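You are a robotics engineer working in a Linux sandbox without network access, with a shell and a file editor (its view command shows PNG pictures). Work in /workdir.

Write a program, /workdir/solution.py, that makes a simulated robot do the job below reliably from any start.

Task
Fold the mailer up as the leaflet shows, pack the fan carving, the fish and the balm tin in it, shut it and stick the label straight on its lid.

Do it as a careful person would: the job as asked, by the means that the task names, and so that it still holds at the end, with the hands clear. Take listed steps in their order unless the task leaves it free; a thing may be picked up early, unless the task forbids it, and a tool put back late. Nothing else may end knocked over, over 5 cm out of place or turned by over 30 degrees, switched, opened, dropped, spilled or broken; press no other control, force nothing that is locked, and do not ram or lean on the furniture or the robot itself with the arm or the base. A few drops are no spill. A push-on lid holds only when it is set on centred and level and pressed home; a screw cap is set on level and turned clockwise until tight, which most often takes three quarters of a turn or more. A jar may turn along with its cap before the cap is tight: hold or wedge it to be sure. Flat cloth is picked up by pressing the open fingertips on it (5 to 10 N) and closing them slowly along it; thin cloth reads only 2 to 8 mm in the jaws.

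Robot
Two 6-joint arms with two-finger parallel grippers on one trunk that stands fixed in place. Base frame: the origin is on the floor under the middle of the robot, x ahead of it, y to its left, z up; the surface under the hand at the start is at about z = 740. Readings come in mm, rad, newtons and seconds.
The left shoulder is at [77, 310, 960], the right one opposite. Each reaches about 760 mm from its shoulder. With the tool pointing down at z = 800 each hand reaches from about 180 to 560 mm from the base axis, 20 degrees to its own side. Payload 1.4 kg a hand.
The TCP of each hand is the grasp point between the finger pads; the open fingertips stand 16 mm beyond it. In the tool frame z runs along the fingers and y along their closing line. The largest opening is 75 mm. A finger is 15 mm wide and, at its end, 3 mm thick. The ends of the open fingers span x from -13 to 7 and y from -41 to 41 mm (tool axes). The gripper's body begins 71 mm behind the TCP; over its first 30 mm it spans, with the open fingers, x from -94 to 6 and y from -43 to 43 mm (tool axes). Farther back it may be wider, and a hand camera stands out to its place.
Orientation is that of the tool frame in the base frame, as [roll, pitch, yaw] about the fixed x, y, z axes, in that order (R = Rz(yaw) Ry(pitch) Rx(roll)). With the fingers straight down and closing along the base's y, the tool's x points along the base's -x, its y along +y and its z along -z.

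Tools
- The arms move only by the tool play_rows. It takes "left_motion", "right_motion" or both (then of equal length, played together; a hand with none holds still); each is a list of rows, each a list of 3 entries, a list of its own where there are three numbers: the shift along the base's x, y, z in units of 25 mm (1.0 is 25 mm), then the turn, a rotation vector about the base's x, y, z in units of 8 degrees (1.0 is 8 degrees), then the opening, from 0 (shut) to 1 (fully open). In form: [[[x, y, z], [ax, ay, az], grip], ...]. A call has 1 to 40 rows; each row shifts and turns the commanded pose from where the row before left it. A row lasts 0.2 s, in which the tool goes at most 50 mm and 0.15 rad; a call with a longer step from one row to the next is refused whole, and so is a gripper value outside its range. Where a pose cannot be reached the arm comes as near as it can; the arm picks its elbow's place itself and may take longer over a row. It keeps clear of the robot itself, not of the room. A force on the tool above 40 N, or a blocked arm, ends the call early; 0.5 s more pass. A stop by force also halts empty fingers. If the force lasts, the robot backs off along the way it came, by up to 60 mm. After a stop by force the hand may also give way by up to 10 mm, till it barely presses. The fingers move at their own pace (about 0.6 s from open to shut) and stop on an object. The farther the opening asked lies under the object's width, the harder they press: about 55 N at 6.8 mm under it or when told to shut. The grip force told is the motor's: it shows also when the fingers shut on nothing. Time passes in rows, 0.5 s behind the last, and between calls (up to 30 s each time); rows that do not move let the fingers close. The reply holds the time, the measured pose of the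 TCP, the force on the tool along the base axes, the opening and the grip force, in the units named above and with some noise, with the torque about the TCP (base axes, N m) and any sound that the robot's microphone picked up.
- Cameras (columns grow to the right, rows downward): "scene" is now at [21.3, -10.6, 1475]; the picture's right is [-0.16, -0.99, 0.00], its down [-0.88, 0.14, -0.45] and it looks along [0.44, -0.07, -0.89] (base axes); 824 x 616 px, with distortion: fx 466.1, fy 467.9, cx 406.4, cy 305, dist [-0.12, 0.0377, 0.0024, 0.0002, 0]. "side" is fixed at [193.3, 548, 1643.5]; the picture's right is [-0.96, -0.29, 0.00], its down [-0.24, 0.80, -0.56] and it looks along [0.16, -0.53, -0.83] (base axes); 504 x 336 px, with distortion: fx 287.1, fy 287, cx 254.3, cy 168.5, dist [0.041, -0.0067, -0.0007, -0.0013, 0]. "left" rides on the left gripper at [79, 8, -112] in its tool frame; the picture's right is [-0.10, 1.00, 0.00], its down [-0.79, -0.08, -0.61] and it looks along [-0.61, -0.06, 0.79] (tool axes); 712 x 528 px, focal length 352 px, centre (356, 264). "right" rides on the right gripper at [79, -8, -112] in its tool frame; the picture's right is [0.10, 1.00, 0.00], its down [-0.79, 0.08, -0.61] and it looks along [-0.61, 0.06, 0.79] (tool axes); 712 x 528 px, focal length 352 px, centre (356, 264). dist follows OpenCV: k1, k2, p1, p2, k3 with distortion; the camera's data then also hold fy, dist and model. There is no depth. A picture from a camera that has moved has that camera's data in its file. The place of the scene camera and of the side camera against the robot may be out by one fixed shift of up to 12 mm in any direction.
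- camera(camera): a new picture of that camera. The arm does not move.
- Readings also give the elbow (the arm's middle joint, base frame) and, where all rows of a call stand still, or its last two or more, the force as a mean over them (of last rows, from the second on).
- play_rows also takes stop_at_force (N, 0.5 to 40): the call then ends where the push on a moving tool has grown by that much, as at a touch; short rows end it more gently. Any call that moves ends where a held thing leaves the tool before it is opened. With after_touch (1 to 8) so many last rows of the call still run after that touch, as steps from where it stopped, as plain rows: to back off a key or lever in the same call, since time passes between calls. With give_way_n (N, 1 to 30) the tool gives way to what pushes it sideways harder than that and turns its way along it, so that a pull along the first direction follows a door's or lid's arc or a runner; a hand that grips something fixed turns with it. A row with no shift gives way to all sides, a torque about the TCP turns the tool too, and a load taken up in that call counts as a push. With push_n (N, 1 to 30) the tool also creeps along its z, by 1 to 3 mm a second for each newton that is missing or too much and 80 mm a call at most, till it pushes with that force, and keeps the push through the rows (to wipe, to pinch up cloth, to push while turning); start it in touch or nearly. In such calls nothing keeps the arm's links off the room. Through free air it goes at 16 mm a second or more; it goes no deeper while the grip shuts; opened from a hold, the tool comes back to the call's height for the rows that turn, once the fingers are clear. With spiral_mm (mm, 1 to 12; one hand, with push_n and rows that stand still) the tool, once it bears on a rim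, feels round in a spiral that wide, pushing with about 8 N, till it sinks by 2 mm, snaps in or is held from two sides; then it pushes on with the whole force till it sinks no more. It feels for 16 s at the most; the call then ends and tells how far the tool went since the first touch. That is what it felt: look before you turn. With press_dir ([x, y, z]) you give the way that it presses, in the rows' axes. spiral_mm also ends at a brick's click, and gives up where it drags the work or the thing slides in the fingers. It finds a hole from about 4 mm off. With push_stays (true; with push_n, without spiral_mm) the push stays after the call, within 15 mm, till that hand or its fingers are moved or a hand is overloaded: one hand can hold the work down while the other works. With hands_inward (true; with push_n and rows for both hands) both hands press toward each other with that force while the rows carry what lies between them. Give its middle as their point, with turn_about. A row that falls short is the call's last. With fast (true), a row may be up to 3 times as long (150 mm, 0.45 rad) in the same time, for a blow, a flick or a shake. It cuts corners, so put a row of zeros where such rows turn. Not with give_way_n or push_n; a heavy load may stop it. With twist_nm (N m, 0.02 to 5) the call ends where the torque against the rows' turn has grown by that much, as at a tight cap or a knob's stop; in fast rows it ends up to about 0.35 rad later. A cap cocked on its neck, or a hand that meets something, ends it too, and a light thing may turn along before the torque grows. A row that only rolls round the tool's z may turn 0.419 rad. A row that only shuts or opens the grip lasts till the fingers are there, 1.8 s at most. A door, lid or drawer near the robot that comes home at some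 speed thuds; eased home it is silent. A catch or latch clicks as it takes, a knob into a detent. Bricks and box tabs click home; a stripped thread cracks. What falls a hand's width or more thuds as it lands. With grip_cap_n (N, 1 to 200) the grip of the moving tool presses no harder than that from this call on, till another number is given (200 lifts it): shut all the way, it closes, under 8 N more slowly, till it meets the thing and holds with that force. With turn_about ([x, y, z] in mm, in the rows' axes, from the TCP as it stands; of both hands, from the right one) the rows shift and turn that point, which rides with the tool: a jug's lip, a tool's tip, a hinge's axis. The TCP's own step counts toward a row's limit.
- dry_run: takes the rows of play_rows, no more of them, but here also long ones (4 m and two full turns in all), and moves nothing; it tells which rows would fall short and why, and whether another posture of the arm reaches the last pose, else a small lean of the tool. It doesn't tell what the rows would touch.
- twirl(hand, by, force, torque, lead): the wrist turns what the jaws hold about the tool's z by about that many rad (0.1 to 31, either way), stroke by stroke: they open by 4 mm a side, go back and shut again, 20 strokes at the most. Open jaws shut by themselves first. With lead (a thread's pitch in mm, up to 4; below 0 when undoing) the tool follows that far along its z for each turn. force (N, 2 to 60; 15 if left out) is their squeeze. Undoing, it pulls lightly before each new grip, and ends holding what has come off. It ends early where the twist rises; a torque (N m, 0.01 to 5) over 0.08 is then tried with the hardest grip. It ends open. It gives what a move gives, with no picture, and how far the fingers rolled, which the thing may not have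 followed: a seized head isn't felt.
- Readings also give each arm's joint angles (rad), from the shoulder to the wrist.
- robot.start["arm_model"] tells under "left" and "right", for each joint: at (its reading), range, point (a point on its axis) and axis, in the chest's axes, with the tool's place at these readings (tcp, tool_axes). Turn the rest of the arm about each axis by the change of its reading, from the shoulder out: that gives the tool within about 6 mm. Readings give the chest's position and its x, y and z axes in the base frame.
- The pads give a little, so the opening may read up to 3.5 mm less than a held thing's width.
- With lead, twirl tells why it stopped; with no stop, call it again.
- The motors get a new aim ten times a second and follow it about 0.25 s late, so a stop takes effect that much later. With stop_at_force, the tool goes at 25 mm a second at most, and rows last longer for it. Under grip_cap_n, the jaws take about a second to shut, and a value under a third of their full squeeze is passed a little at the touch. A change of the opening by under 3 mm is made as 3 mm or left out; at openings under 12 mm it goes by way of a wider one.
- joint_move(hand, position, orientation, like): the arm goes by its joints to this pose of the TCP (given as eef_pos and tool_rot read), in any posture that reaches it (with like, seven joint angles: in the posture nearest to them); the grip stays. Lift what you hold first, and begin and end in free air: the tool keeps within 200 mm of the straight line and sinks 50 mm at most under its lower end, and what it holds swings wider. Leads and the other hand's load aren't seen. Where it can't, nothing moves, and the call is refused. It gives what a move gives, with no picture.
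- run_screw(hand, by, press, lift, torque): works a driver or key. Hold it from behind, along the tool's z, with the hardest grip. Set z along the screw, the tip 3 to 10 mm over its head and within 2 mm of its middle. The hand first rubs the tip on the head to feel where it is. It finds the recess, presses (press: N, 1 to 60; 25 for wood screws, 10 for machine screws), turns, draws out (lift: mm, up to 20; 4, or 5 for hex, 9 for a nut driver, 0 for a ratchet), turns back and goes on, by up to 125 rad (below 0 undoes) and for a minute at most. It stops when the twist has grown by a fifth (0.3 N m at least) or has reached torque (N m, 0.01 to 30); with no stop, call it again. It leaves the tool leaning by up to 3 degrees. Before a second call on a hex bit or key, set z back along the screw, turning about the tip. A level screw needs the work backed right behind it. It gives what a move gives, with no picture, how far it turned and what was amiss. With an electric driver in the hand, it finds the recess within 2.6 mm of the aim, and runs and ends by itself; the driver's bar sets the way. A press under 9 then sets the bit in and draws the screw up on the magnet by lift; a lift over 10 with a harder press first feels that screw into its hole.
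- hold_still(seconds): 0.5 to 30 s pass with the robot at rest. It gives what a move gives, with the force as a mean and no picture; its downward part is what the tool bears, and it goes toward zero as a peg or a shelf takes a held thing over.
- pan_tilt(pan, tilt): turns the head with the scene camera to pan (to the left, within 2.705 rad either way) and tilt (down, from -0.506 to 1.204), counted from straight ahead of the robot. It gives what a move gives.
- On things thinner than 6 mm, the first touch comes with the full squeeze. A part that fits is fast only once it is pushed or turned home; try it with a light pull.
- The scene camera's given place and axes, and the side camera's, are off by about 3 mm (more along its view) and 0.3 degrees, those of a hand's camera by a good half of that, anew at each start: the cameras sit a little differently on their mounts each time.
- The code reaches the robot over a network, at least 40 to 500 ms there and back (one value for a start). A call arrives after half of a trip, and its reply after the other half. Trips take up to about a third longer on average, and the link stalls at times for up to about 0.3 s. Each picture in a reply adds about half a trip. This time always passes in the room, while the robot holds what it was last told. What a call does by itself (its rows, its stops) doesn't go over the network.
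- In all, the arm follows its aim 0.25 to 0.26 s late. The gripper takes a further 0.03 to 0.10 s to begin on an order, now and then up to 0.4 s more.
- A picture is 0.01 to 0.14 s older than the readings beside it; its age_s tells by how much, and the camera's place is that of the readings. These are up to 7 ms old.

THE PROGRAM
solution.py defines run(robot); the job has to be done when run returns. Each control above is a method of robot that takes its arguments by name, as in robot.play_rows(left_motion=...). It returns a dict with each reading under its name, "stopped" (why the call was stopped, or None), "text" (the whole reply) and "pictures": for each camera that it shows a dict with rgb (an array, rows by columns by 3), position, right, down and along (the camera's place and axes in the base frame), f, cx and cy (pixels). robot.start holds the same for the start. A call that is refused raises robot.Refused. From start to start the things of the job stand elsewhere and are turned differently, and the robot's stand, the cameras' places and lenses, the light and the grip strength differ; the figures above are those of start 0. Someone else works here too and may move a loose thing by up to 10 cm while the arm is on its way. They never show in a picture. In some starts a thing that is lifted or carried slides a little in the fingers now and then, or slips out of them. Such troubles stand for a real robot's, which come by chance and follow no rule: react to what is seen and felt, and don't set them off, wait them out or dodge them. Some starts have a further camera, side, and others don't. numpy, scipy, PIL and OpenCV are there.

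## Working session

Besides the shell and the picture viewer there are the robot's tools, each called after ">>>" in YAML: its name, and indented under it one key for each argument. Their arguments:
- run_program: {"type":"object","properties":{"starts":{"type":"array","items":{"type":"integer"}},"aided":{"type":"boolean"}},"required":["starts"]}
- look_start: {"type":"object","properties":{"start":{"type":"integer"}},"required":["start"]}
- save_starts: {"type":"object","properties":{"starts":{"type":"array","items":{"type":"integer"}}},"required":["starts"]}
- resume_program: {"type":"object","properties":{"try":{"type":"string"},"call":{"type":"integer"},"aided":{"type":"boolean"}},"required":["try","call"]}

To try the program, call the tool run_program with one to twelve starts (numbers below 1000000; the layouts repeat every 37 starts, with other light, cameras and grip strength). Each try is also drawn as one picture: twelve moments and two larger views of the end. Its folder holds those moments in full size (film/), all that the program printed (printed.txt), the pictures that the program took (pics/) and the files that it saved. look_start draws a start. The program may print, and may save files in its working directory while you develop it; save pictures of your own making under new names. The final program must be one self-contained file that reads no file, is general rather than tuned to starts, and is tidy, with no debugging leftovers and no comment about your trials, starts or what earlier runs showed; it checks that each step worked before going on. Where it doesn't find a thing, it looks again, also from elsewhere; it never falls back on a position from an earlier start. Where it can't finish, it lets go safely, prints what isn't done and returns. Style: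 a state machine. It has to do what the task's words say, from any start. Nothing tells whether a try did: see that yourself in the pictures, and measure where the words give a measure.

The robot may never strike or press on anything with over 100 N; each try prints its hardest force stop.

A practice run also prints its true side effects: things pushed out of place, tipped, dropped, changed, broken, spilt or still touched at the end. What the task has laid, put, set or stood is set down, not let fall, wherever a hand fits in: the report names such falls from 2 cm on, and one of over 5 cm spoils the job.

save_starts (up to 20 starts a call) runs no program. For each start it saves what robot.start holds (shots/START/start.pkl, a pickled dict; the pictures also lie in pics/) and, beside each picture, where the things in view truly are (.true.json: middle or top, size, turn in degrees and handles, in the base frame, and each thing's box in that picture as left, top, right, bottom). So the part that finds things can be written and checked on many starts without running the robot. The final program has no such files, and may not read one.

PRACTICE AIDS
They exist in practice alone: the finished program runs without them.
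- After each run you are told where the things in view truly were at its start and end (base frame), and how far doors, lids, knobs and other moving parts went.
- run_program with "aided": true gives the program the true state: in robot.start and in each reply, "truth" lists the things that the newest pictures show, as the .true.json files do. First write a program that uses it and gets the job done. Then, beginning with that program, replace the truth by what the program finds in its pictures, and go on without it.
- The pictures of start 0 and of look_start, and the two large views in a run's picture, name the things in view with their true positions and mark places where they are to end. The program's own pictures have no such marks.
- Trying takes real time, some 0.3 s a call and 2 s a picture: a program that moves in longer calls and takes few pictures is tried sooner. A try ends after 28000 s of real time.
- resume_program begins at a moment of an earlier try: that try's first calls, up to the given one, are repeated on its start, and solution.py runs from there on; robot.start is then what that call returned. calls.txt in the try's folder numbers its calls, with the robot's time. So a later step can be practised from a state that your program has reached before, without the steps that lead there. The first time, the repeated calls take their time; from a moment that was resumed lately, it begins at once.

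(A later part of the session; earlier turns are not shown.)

```bash
cd /workdir; ls; ls src dev; wc -l src/*.py dev/*.py | tail -60; cat mk.py; cat sm.sh
```

```text
dev
m.py
mk.py
o.sh
old
pics
runs
shots
sm.sh
solution.py
src
start0
tool_sheet.py
dev:
bot1.py
bot2.py
cam.py
debug.py
e1.py
e2.py
e3.py
flat.py
kin.py
lib0.py
off.py
p1.py
reach.py
replay.py
tipforce.py
x1.py
x2.py
x3.py
x4.py
x5.py
x6.py
x7.py
x8.py

src:
a_geom.py
b_arm.py
c_flat.py
d_box.py
f_moves.py
g_lid.py
g_pack.py
h_job.py
  102 src/a_geom.py
  261 src/b_arm.py
  152 src/c_flat.py
   38 src/d_box.py
  210 src/f_moves.py
  114 src/g_lid.py
   65 src/g_pack.py
   73 src/h_job.py
   54 dev/bot1.py
  105 dev/bot2.py
   20 dev/cam.py
  152 dev/debug.py
   26 dev/e1.py
   22 dev/e2.py
   28 dev/e3.py
   59 dev/flat.py
   40 dev/kin.py
   39 dev/lib0.py
   10 dev/off.py
  112 dev/p1.py
   15 dev/reach.py
   14 dev/replay.py
   17 dev/tipforce.py
   25 dev/x1.py
   30 dev/x2.py
   22 dev/x3.py
   24 dev/x4.py
   25 dev/x5.py
   28 dev/x6.py
   12 dev/x7.py
   21 dev/x8.py
 1915 total
#!/usr/bin/env python3
# mk.py experiment [run:start:call ...]
import sys,glob,json
s=''.join(open(f).read() for f in sorted(glob.glob('/workdir/src/*.py')))+open('/workdir/dev/debug.py').read()
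s+='RESUMES=[\n'
for a in sys.argv[2:]:
    r,st,c=map(int,a.split(':'));f=f'/workdir/runs/{r:03d}_start{st}/state_{c}.pkl'
    tj=json.load(open(glob.glob(f'/workdir/shots/{st%37}/pics/*scene.true.json')[0]));tj=tj if isinstance(tj,list) else tj['things']
    s+=f"({st},{c},{open(f,'rb').read()!r},{ {t['name']:t for t in tj if not t['name'].startswith('mailer')}!r}),\n"
s+=']\n'
for e in sys.argv[1].split('+'): s+=open(f'/workdir/dev/{e}.py').read()
compile(s,'s','exec');open('/workdir/solution.py','w').write(s)
#!/bin/bash
date; for d in runs/$1_*; do echo "== $d $(grep saved $d/out.txt | tail -1)"; grep -E "LOC (drag|started|pin test)|STOP|SOUND|END" $d/out.txt | sed 's/moved.*//;s/^[0-9]* LOC //;s/\(started [a-z0-9]*\).*/\1/;s/started /s/' | cut -c1-70 | tr '\n' ';'; echo; tail -3 $d/out.txt | grep . | cut -c1-200; done
```

```bash
cd /workdir; cat src/a_geom.py src/b_arm.py
```

```text
"""Fold a roll-end mailer, pack three goods in it, shut it and label it.

Lengths are in mm, angles in degrees, forces in newtons. Heights count from the table top.
The mailer's frame has its origin in the middle of its floor, u toward the lid, v to the left.
"""
import re
from copy import copy

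import cv2
import numpy as np
from scipy.optimize import least_squares
from scipy.spatial.transform import Rotation
from scipy.special import erf

TABLE = 740.0
CARD = 2.8


class Failed(Exception):
    """A step did not have its effect."""


# ---------------------------------------------------------------- geometry

def turn(vector):
    """Rotation matrix of a rotation vector in degrees."""
    return cv2.Rodrigues(np.radians(np.asarray(vector, float)))[0]


def turn_of(matrix):
    """Rotation vector in degrees of a rotation matrix."""
    return np.degrees(Rotation.from_matrix(matrix).as_rotvec())


def sin(angle):
    return np.sin(np.radians(angle))


def cos(angle):
    return np.cos(np.radians(angle))


def unit(vectors):
    return vectors / (np.linalg.norm(vectors, axis=-1, keepdims=True) + 1e-12)


class Frame:
    """A place and a turn on the table."""

    def __init__(self, x=0.0, y=0.0, yaw=0.0):
        self.x, self.y, self.yaw = x, y, yaw
        self.origin = np.array([x, y, TABLE])
        self.axes = turn([0, 0, yaw])

    def world(self, points):
        return np.asarray(points, float) @ self.axes.T + self.origin

    def local(self, points):
        return (np.asarray(points, float) - self.origin) @ self.axes

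    def moved(self, du, dv, dyaw):
        return Frame(*self.world([du, dv, 0])[:2], self.yaw + dyaw)


class View:
    """A picture with its camera."""

    def __init__(self, picture):
        self.rgb = picture['rgb']
        self.place = np.array(picture['position'], float)
        left, _, right = np.linalg.svd(np.c_[picture['right'], picture['down'], picture['along']])
        self.axes = left @ right
        self.lens = np.array([[picture['f'], 0, picture['cx']],
                              [0, picture.get('fy', picture['f']), picture['cy']], [0, 0, 1.0]])
        self.dist = np.array(picture.get('dist', np.zeros(5)), float)
        self.shade = np.log(self.rgb[..., :2].astype(np.float32).mean(2) + 8)

    def project(self, points):
        seen = (np.asarray(points, float) - self.place) @ self.axes
        depth = np.maximum(seen[..., 2], 1e-3)
        x, y = seen[..., 0] / depth, seen[..., 1] / depth
        k1, k2, p1, p2, k3 = self.dist
        r = np.minimum(x * x + y * y, 4)
        radial = 1 + r * (k1 + r * (k2 + r * k3))
        bent = np.stack([x * radial + 2 * p1 * x * y + p2 * (r + 2 * x * x),
                         y * radial + p1 * (r + 2 * y * y) + 2 * p2 * x * y], -1)
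        return bent * self.lens[[0, 1], [0, 1]] + self.lens[:2, 2]

    def read(self, image, points):
        """Values of a float image at points in space; NaN outside the picture."""
        pixels = np.clip(self.project(points), -1e4, 1e4).astype(np.float32)
        flat = pixels.reshape(len(pixels), -1, 2)
        values = cv2.remap(image, flat[..., 0], flat[..., 1], cv2.INTER_LINEAR,
                           borderValue=(np.nan,) * 4)
        return values.reshape(pixels.shape[:-1] + image.shape[2:])

    def plan(self, image, frame, half, cell, height):
        """The image laid on a level square round a frame: rows run along u, columns along v."""
        steps = np.arange(-half, half + cell / 2, cell)
        grid = np.stack(np.meshgrid(steps, steps, [height], indexing='ij'), -1)[:, :, 0]
        return self.read(image, frame.world(grid))


# ---------------------------------------------------------------- arms

DOWN = np.diag([-1.0, 1, -1])
FLANGE = np.array([[0, 0, 1.0], [0, 1, 0], [-1, 0, 0]])
WRIST_TO_TCP = np.array([166.3, 0, -44])
FINGERTIP = np.array([-2, 0, 16.0])
FINGERTIP_HALF_WIDTH = 7.5
LOWEST = np.array([-147, -88, -88, -88, -88, -118.0])
HIGHEST = np.array([147, 118, 85, 88, 88, 118.0])
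STRETCHED = -55
FRICTION_LAG = np.array([0.06, 0.2, 0.18, 0.55, 0.52, 0.55])
ROWS_LATE = np.array([0, 0, 0, 0.45, 0.45, 0.45])
STIFFNESS = np.radians([350, 350, 400, 30, 22, 20]) * 1000
WIDEST = 75.0
INNER, MIDDLE, OUTER = 1, 0, -1


class Chain:
    """Kinematics of one arm, with the joint offsets and the base shift that its readings lack."""

    def __init__(self, side):
        self.base = np.array([60, 300.0 * side, 960])
        self.offsets, self.shift, self.tip = np.zeros(6), np.zeros(3), FINGERTIP.copy()

    def links(self, joints):
        """Joint places, joint axes, TCP and tool axes as the robot reckons them."""
        place, axes, places, spins = self.base, np.eye(3), [], []
        reaches = (0, 0, 0), (20, 0, 0), (0, 0, 264), (245, 0, 60), (74, 0, 0), (0, 0, 0)
        for reach, axis, angle in zip(reaches, (2, 1, 1, 1, 2, 0), joints):
            place = place + axes @ reach
            places.append(place)
            spins.append(axes[:, axis])
            axes = axes @ turn(np.eye(3)[axis] * angle)
        return np.array(places), np.array(spins), place + axes @ WRIST_TO_TCP, axes @ FLANGE

    def solve(self, tcp, axes):
        """Joint angles for a TCP pose as the robot reckons it."""
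        last = axes @ FLANGE.T
        wrist = tcp - last @ WRIST_TO_TCP - self.base
        swing = np.arctan2(wrist[1], wrist[0])
        m = turn([0, 0, -np.degrees(swing)]) @ last
        dip = (np.arctan2(-m[2, 0], m[0, 0]) + 2) % (2 * np.pi) - 2
        out, up = np.hypot(*wrist[:2]) - 20 - 74 * np.cos(dip), wrist[2] + 74 * np.sin(dip)
        upper, fore = 264, np.hypot(245, 60)
        bend = np.arccos(np.clip((out**2 + up**2 - upper**2 - fore**2) / (2 * upper * fore), -1, 1))
        shoulder = np.arctan2(out, up) - np.arctan2(fore * np.sin(bend), upper + fore * np.cos(bend))
        elbow = bend - np.arctan2(245, 60)
        return np.degrees([swing, shoulder, elbow, dip - shoulder - elbow,
                           np.arcsin(np.clip(m[1, 0], -1, 1)), np.arctan2(-m[1, 2], m[1, 1])])

    def true_tcp(self, joints):
        tcp, axes = self.links(joints + self.offsets)[2:]
        return tcp + self.shift, axes

    def joints_for(self, tip, axes):
        return self.solve(tip - axes @ self.tip - self.shift, axes) - self.offsets

    def leaned(self, joints, angle):
        """Joints that keep the fingertips where they are, with the wrist tipped away from the trunk."""
        tcp, axes = self.true_tcp(joints)
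        return self.joints_for(tcp + axes @ self.tip, turn([0, angle, 0]) @ axes)

    def give(self, joints, force):
        """How far the soft joints yield when the fingertips push with a force."""
        places, spins, tcp, axes = self.links(joints)
        return np.cross(spins, tcp + axes @ self.tip - places) @ force / STIFFNESS


def room(joints):
    """Degrees left to the nearest joint limit or to the stretched elbow."""
    return min((joints - LOWEST).min(), (HIGHEST - joints).min(), joints[2] + 70)


class Hand:
    """One arm, moved by stances. A stance is given in a frame, alike for both hands:

    u, w, z  the working point; w counts toward the hand's own side
    finger   which point that is: the INNER or OUTER finger's tip, or the MIDDLE between them
    heading  turn from +u toward the other hand's side
    roll     lean of the fingers toward the inner finger
    pitch    lean of the fingers toward the heading
    gap      opening
    push     force (u, w, z) that the working point is to exert
    """

    KEYS = 'u', 'w', 'z', 'finger', 'heading', 'roll', 'pitch', 'gap', 'push'
    PLAIN = dict(finger=MIDDLE, heading=0, roll=0, pitch=0, gap=0, push=np.zeros(3))

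    def __init__(self, robot, name, reply):
        self.robot, self.name = robot, name
        self.side = 1 if name == 'left' else -1
        self.mirror = np.array([1, self.side, 1])
        self.chain = Chain(self.side)
        self.frame, self.stance, self.parked, self.other, self.clicks = Frame(), None, False, None, 0
        self.take(reply)
        self.rest_here()
        self.asked_gap, self.asked_force = min(self.gap, WIDEST), np.zeros(3)

    def take(self, reply):
        """Note the readings of a reply."""
        self.reply = reply
        self.tcp = np.array(reply[self.name + '_eef_pos'], float)
        self.axes = Rotation.from_euler('xyz', reply[self.name + '_tool_rot']).as_matrix()
        self.joints = self.chain.solve(self.tcp, self.axes)
        self.gap = reply[self.name + '_finger_gap']
        self.force = np.array(reply[self.name + '_wrist_force'], float)

    def rest_here(self):
        self.command, self.wanted, self.lead = (self.tcp, self.axes), self.joints, np.zeros(6)

    def to_finger(self, axes, finger, gap):
        """From the middle of the fingertips to the working point, at the height of its lower corner."""
        return axes[:, 1] * -self.side * finger * gap / 2 - [0, 0, FINGERTIP_HALF_WIDTH * abs(axes[2, 0])]

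    def joints_at(self, frame, stance):
        """Joints for a stance; the tool leans away from it where a joint would meet its limit."""
        axes = (frame.axes @ turn([0, 0, -self.side * stance['heading']])
                @ turn([-self.side * stance['roll'], 0, 0]) @ turn([0, -stance['pitch'], 0]) @ DOWN)
        point = frame.world(self.mirror * [stance['u'], stance['w'], stance['z']])
        low, high = LOWEST + 3 - np.minimum(self.chain.offsets, 0), HIGHEST - 3 - np.maximum(self.chain.offsets, 0)
        for _ in range(80):
            joints = self.chain.joints_for(point - self.to_finger(axes, stance['finger'], stance['gap']), axes)
            excess = (joints - np.clip(joints, low, high))[3:]
            excess[0] += np.clip(0.2 * (STRETCHED - joints[2]), 0, 2)
            if np.abs(excess).max() < 0.05:
                break
            axes = turn(-0.7 * excess @ self.chain.links(joints)[1][3:]) @ axes
        return joints

    def step(self, frame, stance):
        return self.joints_at(frame, stance), stance['gap'], frame.axes @ (self.mirror * stance['push'])

    def where(self):
        """Where the working point has got to, as (u, w, z)."""
        tcp, axes = self.chain.true_tcp(self.joints)
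        point = tcp + axes @ self.chain.tip + self.to_finger(axes, self.stance['finger'], self.gap)
        return self.frame.local(point) * self.mirror

    def miss(self):
        return self.where() - [self.stance[key] for key in 'uwz']

    def rows(self, steps, lean=0):
        """Rows for (joints, gap, force) steps, leading the joints by their friction, lateness and give."""
        if lean:
            steps = [(self.chain.leaned(joints, lean), gap, force) for joints, gap, force in steps]
        for (joints, self.asked_gap, self.asked_force), (coming, _, _) in zip(steps, steps[1:] + steps[-1:]):
            self.lead = np.clip(self.lead + 8 * (joints - self.wanted), -FRICTION_LAG, FRICTION_LAG)
            self.wanted, self.parked = joints, False
            led = joints + self.lead + ROWS_LATE * (coming - joints) + self.chain.give(joints, self.asked_force)
            old, self.command = self.command, self.chain.links(np.clip(led, LOWEST + 0.5, HIGHEST - 0.5))[2:]
            shift, spin = self.command[0] - old[0], turn_of(self.command[1] @ old[1].T)
            parts = int(max(np.linalg.norm(shift) / 49, np.linalg.norm(spin) / 8.4)) + 1
            grip = float(np.clip(self.asked_gap / WIDEST, 0, 1))
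            yield from [[list(shift / parts / 25), list(spin / parts / 8), grip]] * parts

    def hindrance(self, steps, other_steps=(), lean=0):
        """What would keep steps from being run, or None."""
        motion = {hand.name + '_motion': list(copy(hand).rows(own, lean))
                  for hand, own in ((self, steps), (self.other, other_steps)) if own}
        text = self.robot.dry_run(**motion)['text']
        return text if 'short by' in text else None

    def reaches(self, **change):
        return not self.hindrance([self.step(self.frame, {**self.stance, **change})])

    def play(self, steps, other_steps=(), **options):
        """Run steps, with as many of the other hand if given; the wrists lean away from the trunk if they must."""
        hands = self, self.other
        while steps:
            for lean in 0, 3, 6, 10, 15:
                hindrance = self.hindrance(steps[:30], other_steps[:30], lean)
                if not hindrance:
                    break
                note('  LEAN', lean, hindrance[:110])
            else:
                raise Failed('a move is out of reach: ' + hindrance)
            motion = {hand.name + '_motion': list(hand.rows(own[:30], lean))
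                      for hand, own in zip(hands, (steps, other_steps)) if own}
            reply = self.robot.play_rows(**motion, **options)
            self.clicks += (reply.get('heard') or '').count('click')
            stop, standing = reply['stopped'], (self.other.wanted, self.other.asked_gap, self.other.asked_force)
            for hand in hands:
                hand.take(reply)
                if stop:
                    hand.rest_here()
            if not stop:
                steps, other_steps = steps[30:], other_steps[30:]
            elif 'left the tool' in stop and not any(hand.laden and hand.name + ' hand' in stop for hand in hands):
                done = min(int(re.search(r'row (\d+)', stop)[1]), len(steps) - 1)
                steps, other_steps = steps[done:], (other_steps or [standing] * len(steps))[done:]
            else:
                raise Failed(stop)

    @property
    def laden(self):
        return self.asked_gap == 0

    def sweep(self, changes, speed=25, settle=0, **options):
        """Go straight from stance to stance, each given by what changes; speed in mm a row."""
        steps, old = [], self.stance
        for change in changes:
            new = {**old, **change}
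            way = np.linalg.norm([new[key] - old[key] for key in 'uwz'])
            swing = np.linalg.norm([new[key] - old[key] for key in ('heading', 'roll', 'pitch')])
            jaws = abs(new['gap'] * new['finger'] - old['gap'] * old['finger'])
            count = int(np.ceil(max(max(way, 3 * swing) / change.get('speed', speed), swing / 7, jaws / 12, 1)))
            for share in np.arange(1, count + 1) / count:
                stance = {key: np.multiply(old[key], 1 - share) + np.multiply(new[key], share)
                          for key in self.KEYS}
                steps.append(self.step(self.frame, stance))
            old = new
        self.play(steps + steps[-1:] * settle, **options)
        self.stance = {key: old[key] for key in self.KEYS}

    def go(self, speed=25, settle=0, **change):
        self.sweep([change], speed, settle)

    def fly(self, frame, **stance):
        """Go by the joints, through free air, to a stance in a frame."""
        stance = {**self.PLAIN, **stance}
        start, way = self.wanted, self.joints_at(frame, stance) - self.wanted
        count = int(np.abs(way * [1.6, 1.6, 1.6, 1, 1, 1]).max() / 7) + 1
        shares = np.r_[np.arange(1, count), count - 0.3, count] / count
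        self.play([(start + way * share, stance['gap'], np.zeros(3)) for share in shares])
        self.frame, self.stance = frame, stance

    def refer(self, frame):
        """Give the present stance in another frame."""
        point = self.frame.world(self.mirror * [self.stance[key] for key in 'uwz'])
        u, w, _ = frame.local(point) * self.mirror
        heading = self.stance['heading'] + self.side * ((frame.yaw - self.frame.yaw + 180) % 360 - 180)
        self.frame, self.stance = frame, dict(self.stance, u=u, w=w, heading=heading)

    def carry(self, frame, both=False, speed=12):
        """Keep the stance, or those of both hands, while its frame moves to another place."""
        old, new = [np.array([each.x, each.y, each.yaw]) for each in (self.frame, frame)]
        count = int(np.linalg.norm((new - old) * [1, 1, 3]) / speed) + 1
        frames = [Frame(*(old + (new - old) * share)) for share in np.arange(1, count + 1) / count]
        hands = (self, self.other)[:1 + both]
        self.play(*[[hand.step(each, hand.stance) for each in frames] for hand in hands])
        for hand in hands:
            hand.frame = frame

    def park(self):
        if not self.parked:
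            self.fly(Frame(), u=300, w=450, z=180, heading=-20, gap=self.asked_gap)
            self.parked = True

    def look(self):
        """A picture of the hand's camera, placed where it truly is."""
        view = View(self.robot.camera(camera=self.name)['pictures'][self.name])
        view.mount = self.axes.T @ (view.place - self.tcp), self.axes.T @ view.axes
        view.joints = self.joints
        self.place_view(view)
        return view

    def place_view(self, view):
        tcp, axes = self.chain.true_tcp(view.joints)
        view.place, view.axes = tcp + axes @ view.mount[0], axes @ view.mount[1]
```

```bash
cd /workdir; cat src/c_flat.py src/d_box.py src/h_job.py
```

```text
# ---------------------------------------------------------------- the flat blank

OUTLINE = [(322, 0), (322, 63), (319.3, 73), (312, 80.3), (302, 83), (255, 83), (255, 88),
           (247.3, 88), (225, 150.8), (187.5, 150.8), (165, 135), (149, 118), (140.3, 103),
           (137, 88.5), (133, 95), (129.5, 129.5), (116, 152.5), (63, 152.5), (63, 173), (59, 173),
           (56.5, 250), (-56.5, 250), (-59, 173), (-63, 173), (-63, 152.5), (-116, 152.5),
           (-129.5, 129.5), (-132, 96), (-134.5, 96), (-134.5, 12)]
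CREASES = [((61.5, 0), (61.5, 92)), ((-61.5, 0), (-61.5, 92)), ((134.6, 0), (134.6, 84)),
           ((254.4, 0), (254.4, 80)), ((-15, 98.2), (15, 98.2)), ((68, 95), (128, 95)),
           ((-68, 95), (-128, 95)), ((142, 87.3), (244, 87.3))]


def blank_marks(spacing=12):
    """Points on the blank's outline and creases, their normals, and which are creases."""
    marks = []
    for crease, lines in enumerate((zip(OUTLINE, OUTLINE[1:]), CREASES)):
        for start, end in np.array(list(lines), float):
            along = unit(end - start)
            count = int(np.linalg.norm(end - start) / spacing + 0.3)
            for index in range(count):
                u, v = start + (end - start) * (index + 0.5) / count
                if not (v > 249 and 16 < abs(u) < 49):
                    marks += [(u, v * side, CARD, along[1], -along[0] * side, 0, crease)
                              for side in (1, -1)]
    marks = np.array(marks)
    return marks[:, :3], marks[:, 3:6], marks[:, 6] > 0


MARKS, NORMALS, IS_CREASE = blank_marks()


def search_blank(view, near, reach, swing, cell=2.0, blur=1.2):
    """The frame, within reach and swing of another, where the blank's outline fits best."""
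    rim, span = int(350 / cell), int(reach / cell)
    plan = cv2.GaussianBlur(view.plan(view.shade, near, (rim + span) * cell, cell, CARD), (0, 0), blur)
    slope = np.nan_to_num(np.stack(np.gradient(plan)))
    slope /= np.hypot(*slope) + 0.02
    best = -np.inf, None
    for yaw in np.arange(-swing, swing + 0.1, 1.0):
        axes = turn([0, 0, yaw])
        cells = np.rint(MARKS[~IS_CREASE] @ axes.T / cell).astype(int) + rim
        score = np.zeros((2 * span + 1,) * 2, np.float32)
        for (row, column, _), (du, dv, _) in zip(cells, (NORMALS[~IS_CREASE] @ axes.T).tolist()):
            patch = slope[:, row:row + 2 * span + 1, column:column + 2 * span + 1]
            score += du * patch[0] + dv * patch[1]
        if score.max() > best[0]:
            row, column = np.unravel_index(score.argmax(), score.shape)
            best = score.max(), near.moved((row - span) * cell, (column - span) * cell, yaw)
    return best[1]


def match_marks(view, frame, reach):
    """Marks of the blank found within reach: their places, their pixels, their normals there."""
    points, normals = frame.world(MARKS), NORMALS @ frame.axes.T
    alongs = np.cross([0, 0, 1], normals)
    sight = view.place - points
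    rim_seen = np.maximum((sight * normals).sum(1) / sight[:, 2] * CARD, 0)
    window, across = np.arange(-6, 6.1, 0.5), np.arange(-reach - 6, reach + 6.1, 0.5)
    strips = (points[:, None, None] + across[:, None, None] * normals[:, None, None]
              + np.linspace(-5, 5, 9)[:, None] * alongs[:, None, None])
    profiles = view.read(view.shade, strips).mean(2)
    pixels = view.project(points)
    crossing = unit(view.project(points + alongs) - pixels)[:, ::-1] * [1, -1]
    scale = np.abs(((view.project(points + normals) - pixels) * crossing).sum(1))
    usable = np.isfinite(profiles).all(1) & (sight @ view.axes[:, 2] < -20) & (scale > 0.33)
    found, shifts = [], []
    for index in np.flatnonzero(usable):
        blur = 1.27 / scale[index]
        if IS_CREASE[index]:
            model = -0.12 * np.exp(-window**2 / (8 + blur**2))
        else:
            model = 0.5 * erf((window - rim_seen[index]) / blur) - 0.4 * erf(window / blur)
        model -= model.mean()
        cuts = np.lib.stride_tricks.sliding_window_view(profiles[index], len(window))
        cuts = cuts - cuts.mean(1, keepdims=True)
        fit = cuts @ unit(model) / np.sqrt((cuts**2).sum(1) + 0.1 * model @ model)
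        top = fit.argmax()
        if fit[top] > 0.55 and 0 < top < len(fit) - 1:
            before, peak, after = fit[top - 1:top + 2]
            found.append(index)
            shifts.append((top + 0.5 * (before - after) / (before - 2 * peak + after)) / 2 - reach)
    seen = points[found] + normals[found] * np.array(shifts)[:, None]
    return points[found], view.project(seen), crossing[found]


def mark_errors(view, matches):
    points, pixels, crossing = matches
    return ((view.project(points) - pixels) * crossing).sum(1)


def settle_view(view, frame, reaches, looseness):
    """Move a view's camera until it sees the blank at the frame; give the marks that agree."""
    place, axes, change = view.place, view.axes, np.zeros(6)

    def errors(change, matches):
        shift, spin = np.split(change * looseness, 2)
        view.place = frame.origin + shift + turn([0, 0, spin[2]]) @ (place - frame.origin)
        view.axes = turn(spin) @ axes
        return np.r_[mark_errors(view, matches), change * 0.5]

    for reach in reaches:
        matches = match_marks(view, frame, reach)
        for loss, scale in ('soft_l1', 0.5), ('cauchy', reach / 6):
            change = least_squares(errors, change, loss=loss, f_scale=scale, args=(matches,)).x
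        agree = np.abs(errors(change, matches)[:-6]) < 1
    return [part[agree] for part in matches]


def carry_view(view, seen, true):
    """Move a view's camera along the table so that what it saw at one frame lies at another."""
    view.place, view.axes = true.world(seen.local(view.place)), true.axes @ seen.axes.T @ view.axes


def see_fingertips(view):
    """How far, in tool axes, the shut fingertips lie beside the place that the camera's data give them."""
    place, axes = view.mount
    corner = (FINGERTIP + [FINGERTIP_HALF_WIDTH, 0, 0] - place) @ axes
    expected = (view.lens @ corner / corner[2])[:2]
    column, row = np.rint(expected).astype(int) - 20
    patch = view.rgb[row:row + 45, column:column + 41, :2].mean(2)
    dark = patch < (np.median(patch[:10]) + np.median(patch[-3:, 17:24])) / 2
    top = len(dark) - np.argmax(dark[::-1].sum(1) < 6)
    seen = column + np.nonzero(dark[top:top + 4])[1].mean(), row + top
    return axes[:, :2] @ (seen - expected) * corner[2] / view.lens[0, 0]


def hide_shut_fingers(view, side):
    outline = np.array([(354, 203), (375, 245), (455, 345), (460, 385), (522, 385), (522, 528),
                        (150, 528), (150, 398), (240, 398), (255, 325), (335, 245)])
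    outline = (outline - (356, 264)) * (-side, 1) * view.lens[0, 0] / 352 + view.lens[:2, 2]
    mask = cv2.fillPoly(np.zeros(view.shade.shape, np.uint8), [outline.astype(np.int32)], 1)
    view.shade[cv2.dilate(mask, np.ones((17, 17))) > 0] = np.nan


def fit_arm(hand, sightings):
    """Set the arm's joint offsets and base shift so that its camera's sightings agree."""
    chain = hand.chain

    def errors(values):
        chain.offsets, chain.shift = values[:6], values[6:]
        misses = [values / [3, 3, 3, 5, 5, 6, 15, 15, 10]]
        for view, place, axes in sightings:
            hand.place_view(view)
            ahead = [0, 0, 170]
            misses += [view.place + view.axes @ ahead - place - axes @ ahead,
                       3 * turn_of(view.axes @ axes.T)]
        return np.concatenate(misses)

    result = least_squares(errors, np.r_[chain.offsets, chain.shift], loss='soft_l1')
    return np.linalg.norm(errors(result.x)[9:].reshape(-1, 6), axis=1)



# ---------------------------------------------------------------- the mailer with its folds

def make_panels():
    """Each panel's parent, the way from its hinge to its free edge, the hinge's distance, its outline."""
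    def both(half):
        return half + [(u, -v) for u, v in half[::-1]]

    panels = {
        'floor': (None, (1, 0), 0, both([(-61.5, 98.2), (61.5, 98.2)])),
        'front': ('floor', (-1, 0), 61.5, both([(-61.5, 95), (-134.5, 95)])),
        'back': ('floor', (1, 0), 61.5, both([(61.5, 95), (134.6, 95)])),
        'lid': ('back', (1, 0), 134.6, both([(134.6, 87.3), (254.4, 87.3)])),
        'tuck': ('lid', (1, 0), 254.4, both([(254.4, 83), (302, 83), (316, 77), (322, 63)]))}
    ear = [(64.5, 95), (64.5, 152.5), (116, 152.5), (129.5, 129.5), (132, 95)]
    wing = [(137, 87.3), (140.3, 103), (149, 118), (165, 135), (187.5, 150.8), (225, 150.8), (247.3, 87.3)]
    for hand, side in ('left ', 1), ('right ', -1):
        for name, parent, outline in (
                ('front ear', 'front', [(-u, v) for u, v in ear]), ('back ear', 'back', ear), ('wing', 'lid', wing),
                ('outer', 'floor', [(-63, 98.2), (-63, 171.3), (63, 171.3), (63, 98.2)]),
                ('top', hand + 'outer', [(-59, 171.3), (-59, 178.2), (59, 178.2), (59, 171.3)]),
                ('inner', hand + 'top', [(-59, 178.2), (-56.5, 250), (56.5, 250), (59, 178.2)])):
            panels[hand + name] = parent, (0, side), outline[0][1], [(u, v * side) for u, v in outline]
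    return panels


PANELS = make_panels()


def fold(frame, angles):
    """Each panel's axes and origin when the mailer lies at a frame, folded by these angles."""
    poses = {None: (frame.axes, frame.origin + [0, 0, CARD / 2])}
    for name, (parent, (du, dv), distance, _) in PANELS.items():
        axes, origin = poses[parent]
        hinge, bent = np.array([du, dv, 0]) * distance, axes @ turn(np.array([dv, -du, 0]) * angles.get(name, 0))
        poses[name] = bent, origin + (axes - bent) @ hinge
    return poses

# ---------------------------------------------------------------- the job

SURVEY = [dict(u=10, w=60, z=130, heading=20, pitch=-10), dict(u=20, w=110, z=110, heading=85),
          dict(u=10, w=70, z=70, heading=100, roll=-20), dict(u=30, w=120, z=80, heading=65, pitch=20),
          dict(u=20, w=110, z=90, heading=40, roll=25), dict(u=10, w=90, z=80, roll=35),
          dict(u=30, w=50, z=70, pitch=15), dict(u=10, w=0, z=70, heading=-30, roll=-10, pitch=-15)]


class Job:
    """The states of the job. Each does one step, checks it, and names the state that follows."""

    def __init__(self, robot):
        self.robot = robot
        self.left, self.right = self.hands = [Hand(robot, name, robot.start) for name in ('left', 'right')]
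        self.left.other, self.right.other = self.right, self.left
        self.box = None
        self.scene_pose = None

    def scene(self):
        view = View(self.robot.camera(camera='scene')['pictures']['scene'])
        if self.scene_pose:
            view.place, view.axes = self.scene_pose
        return view

    def park(self):
        for hand in self.hands:
            hand.park()

    def find_blank(self):
        """Find the blank, and take the scene camera's sight of it as the measure of all places."""
        self.park()
        for pan, tilt in (-0.1, 1.08), (-0.4, 1.0), (0.3, 1.0):
            self.robot.pan_tilt(pan=pan, tilt=tilt)
            view = self.scene()
            self.box = search_blank(view, Frame(350, 400 * pan), 240, 60, cell=3.0)
            place = view.place
            if len(settle_view(view, self.box, (8, 4, 3), [30, 30, 8, 0.3, 0.3, 5])[0]) > 110:
                self.scene_pose = view.place, view.axes
                return
        raise Failed('the blank is not in sight')

    def locate_blank(self):
        view = self.scene()
        rough = search_blank(view, self.box, 130, 40, cell=3.0)
        if len(settle_view(view, rough, (8, 4, 3), [30, 30, 0, 0, 0, 5])[0]) < 80:
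            raise Failed('the blank is not in sight')
        place, axes = self.scene_pose
        back = axes @ view.axes.T
        self.box = Frame(*(place + back @ (rough.origin - view.place))[:2], rough.yaw + turn_of(back)[2])

    def survey(self, hand):
        """Learn an arm's errors from its camera's pictures of the blank."""
        sightings, before = [], self.box
        square = Frame(np.clip(self.box.x, 310, 380), self.box.y)
        for stance in SURVEY:
            hand.fly(square, **stance)
            view = hand.look()
            hide_shut_fingers(view, hand.side)
            carry_view(view, search_blank(view, self.box, 60, 12, blur=2), self.box)
            if len(settle_view(view, self.box, (15, 8, 4, 3), [30, 30, 30, 8, 8, 8])[0]) > 40:
                sightings.append((view, view.place, view.axes))
                misses = fit_arm(hand, sightings)
        hand.chain.tip = FINGERTIP + np.median([see_fingertips(view) for view, _, _ in sightings], 0)
        hand.fly(self.box, u=0, w=80, z=50, gap=8)
        hand.chain.tip[2] += touch_down(hand, CARD) - CARD + 0.5
        hand.sweep([dict(z=20), dict(z=160, w=100)])
        hand.park()
        self.locate_blank()
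        note('survey', len(sightings), misses, hand.chain.offsets, hand.chain.shift, hand.chain.tip, self.box.origin - before.origin)
        if len(sightings) < 5 or np.sort(misses)[4] > 5 or np.linalg.norm(self.box.origin - before.origin) > 2:
            raise Failed(f'the {hand.name} arm is not calibrated')
```

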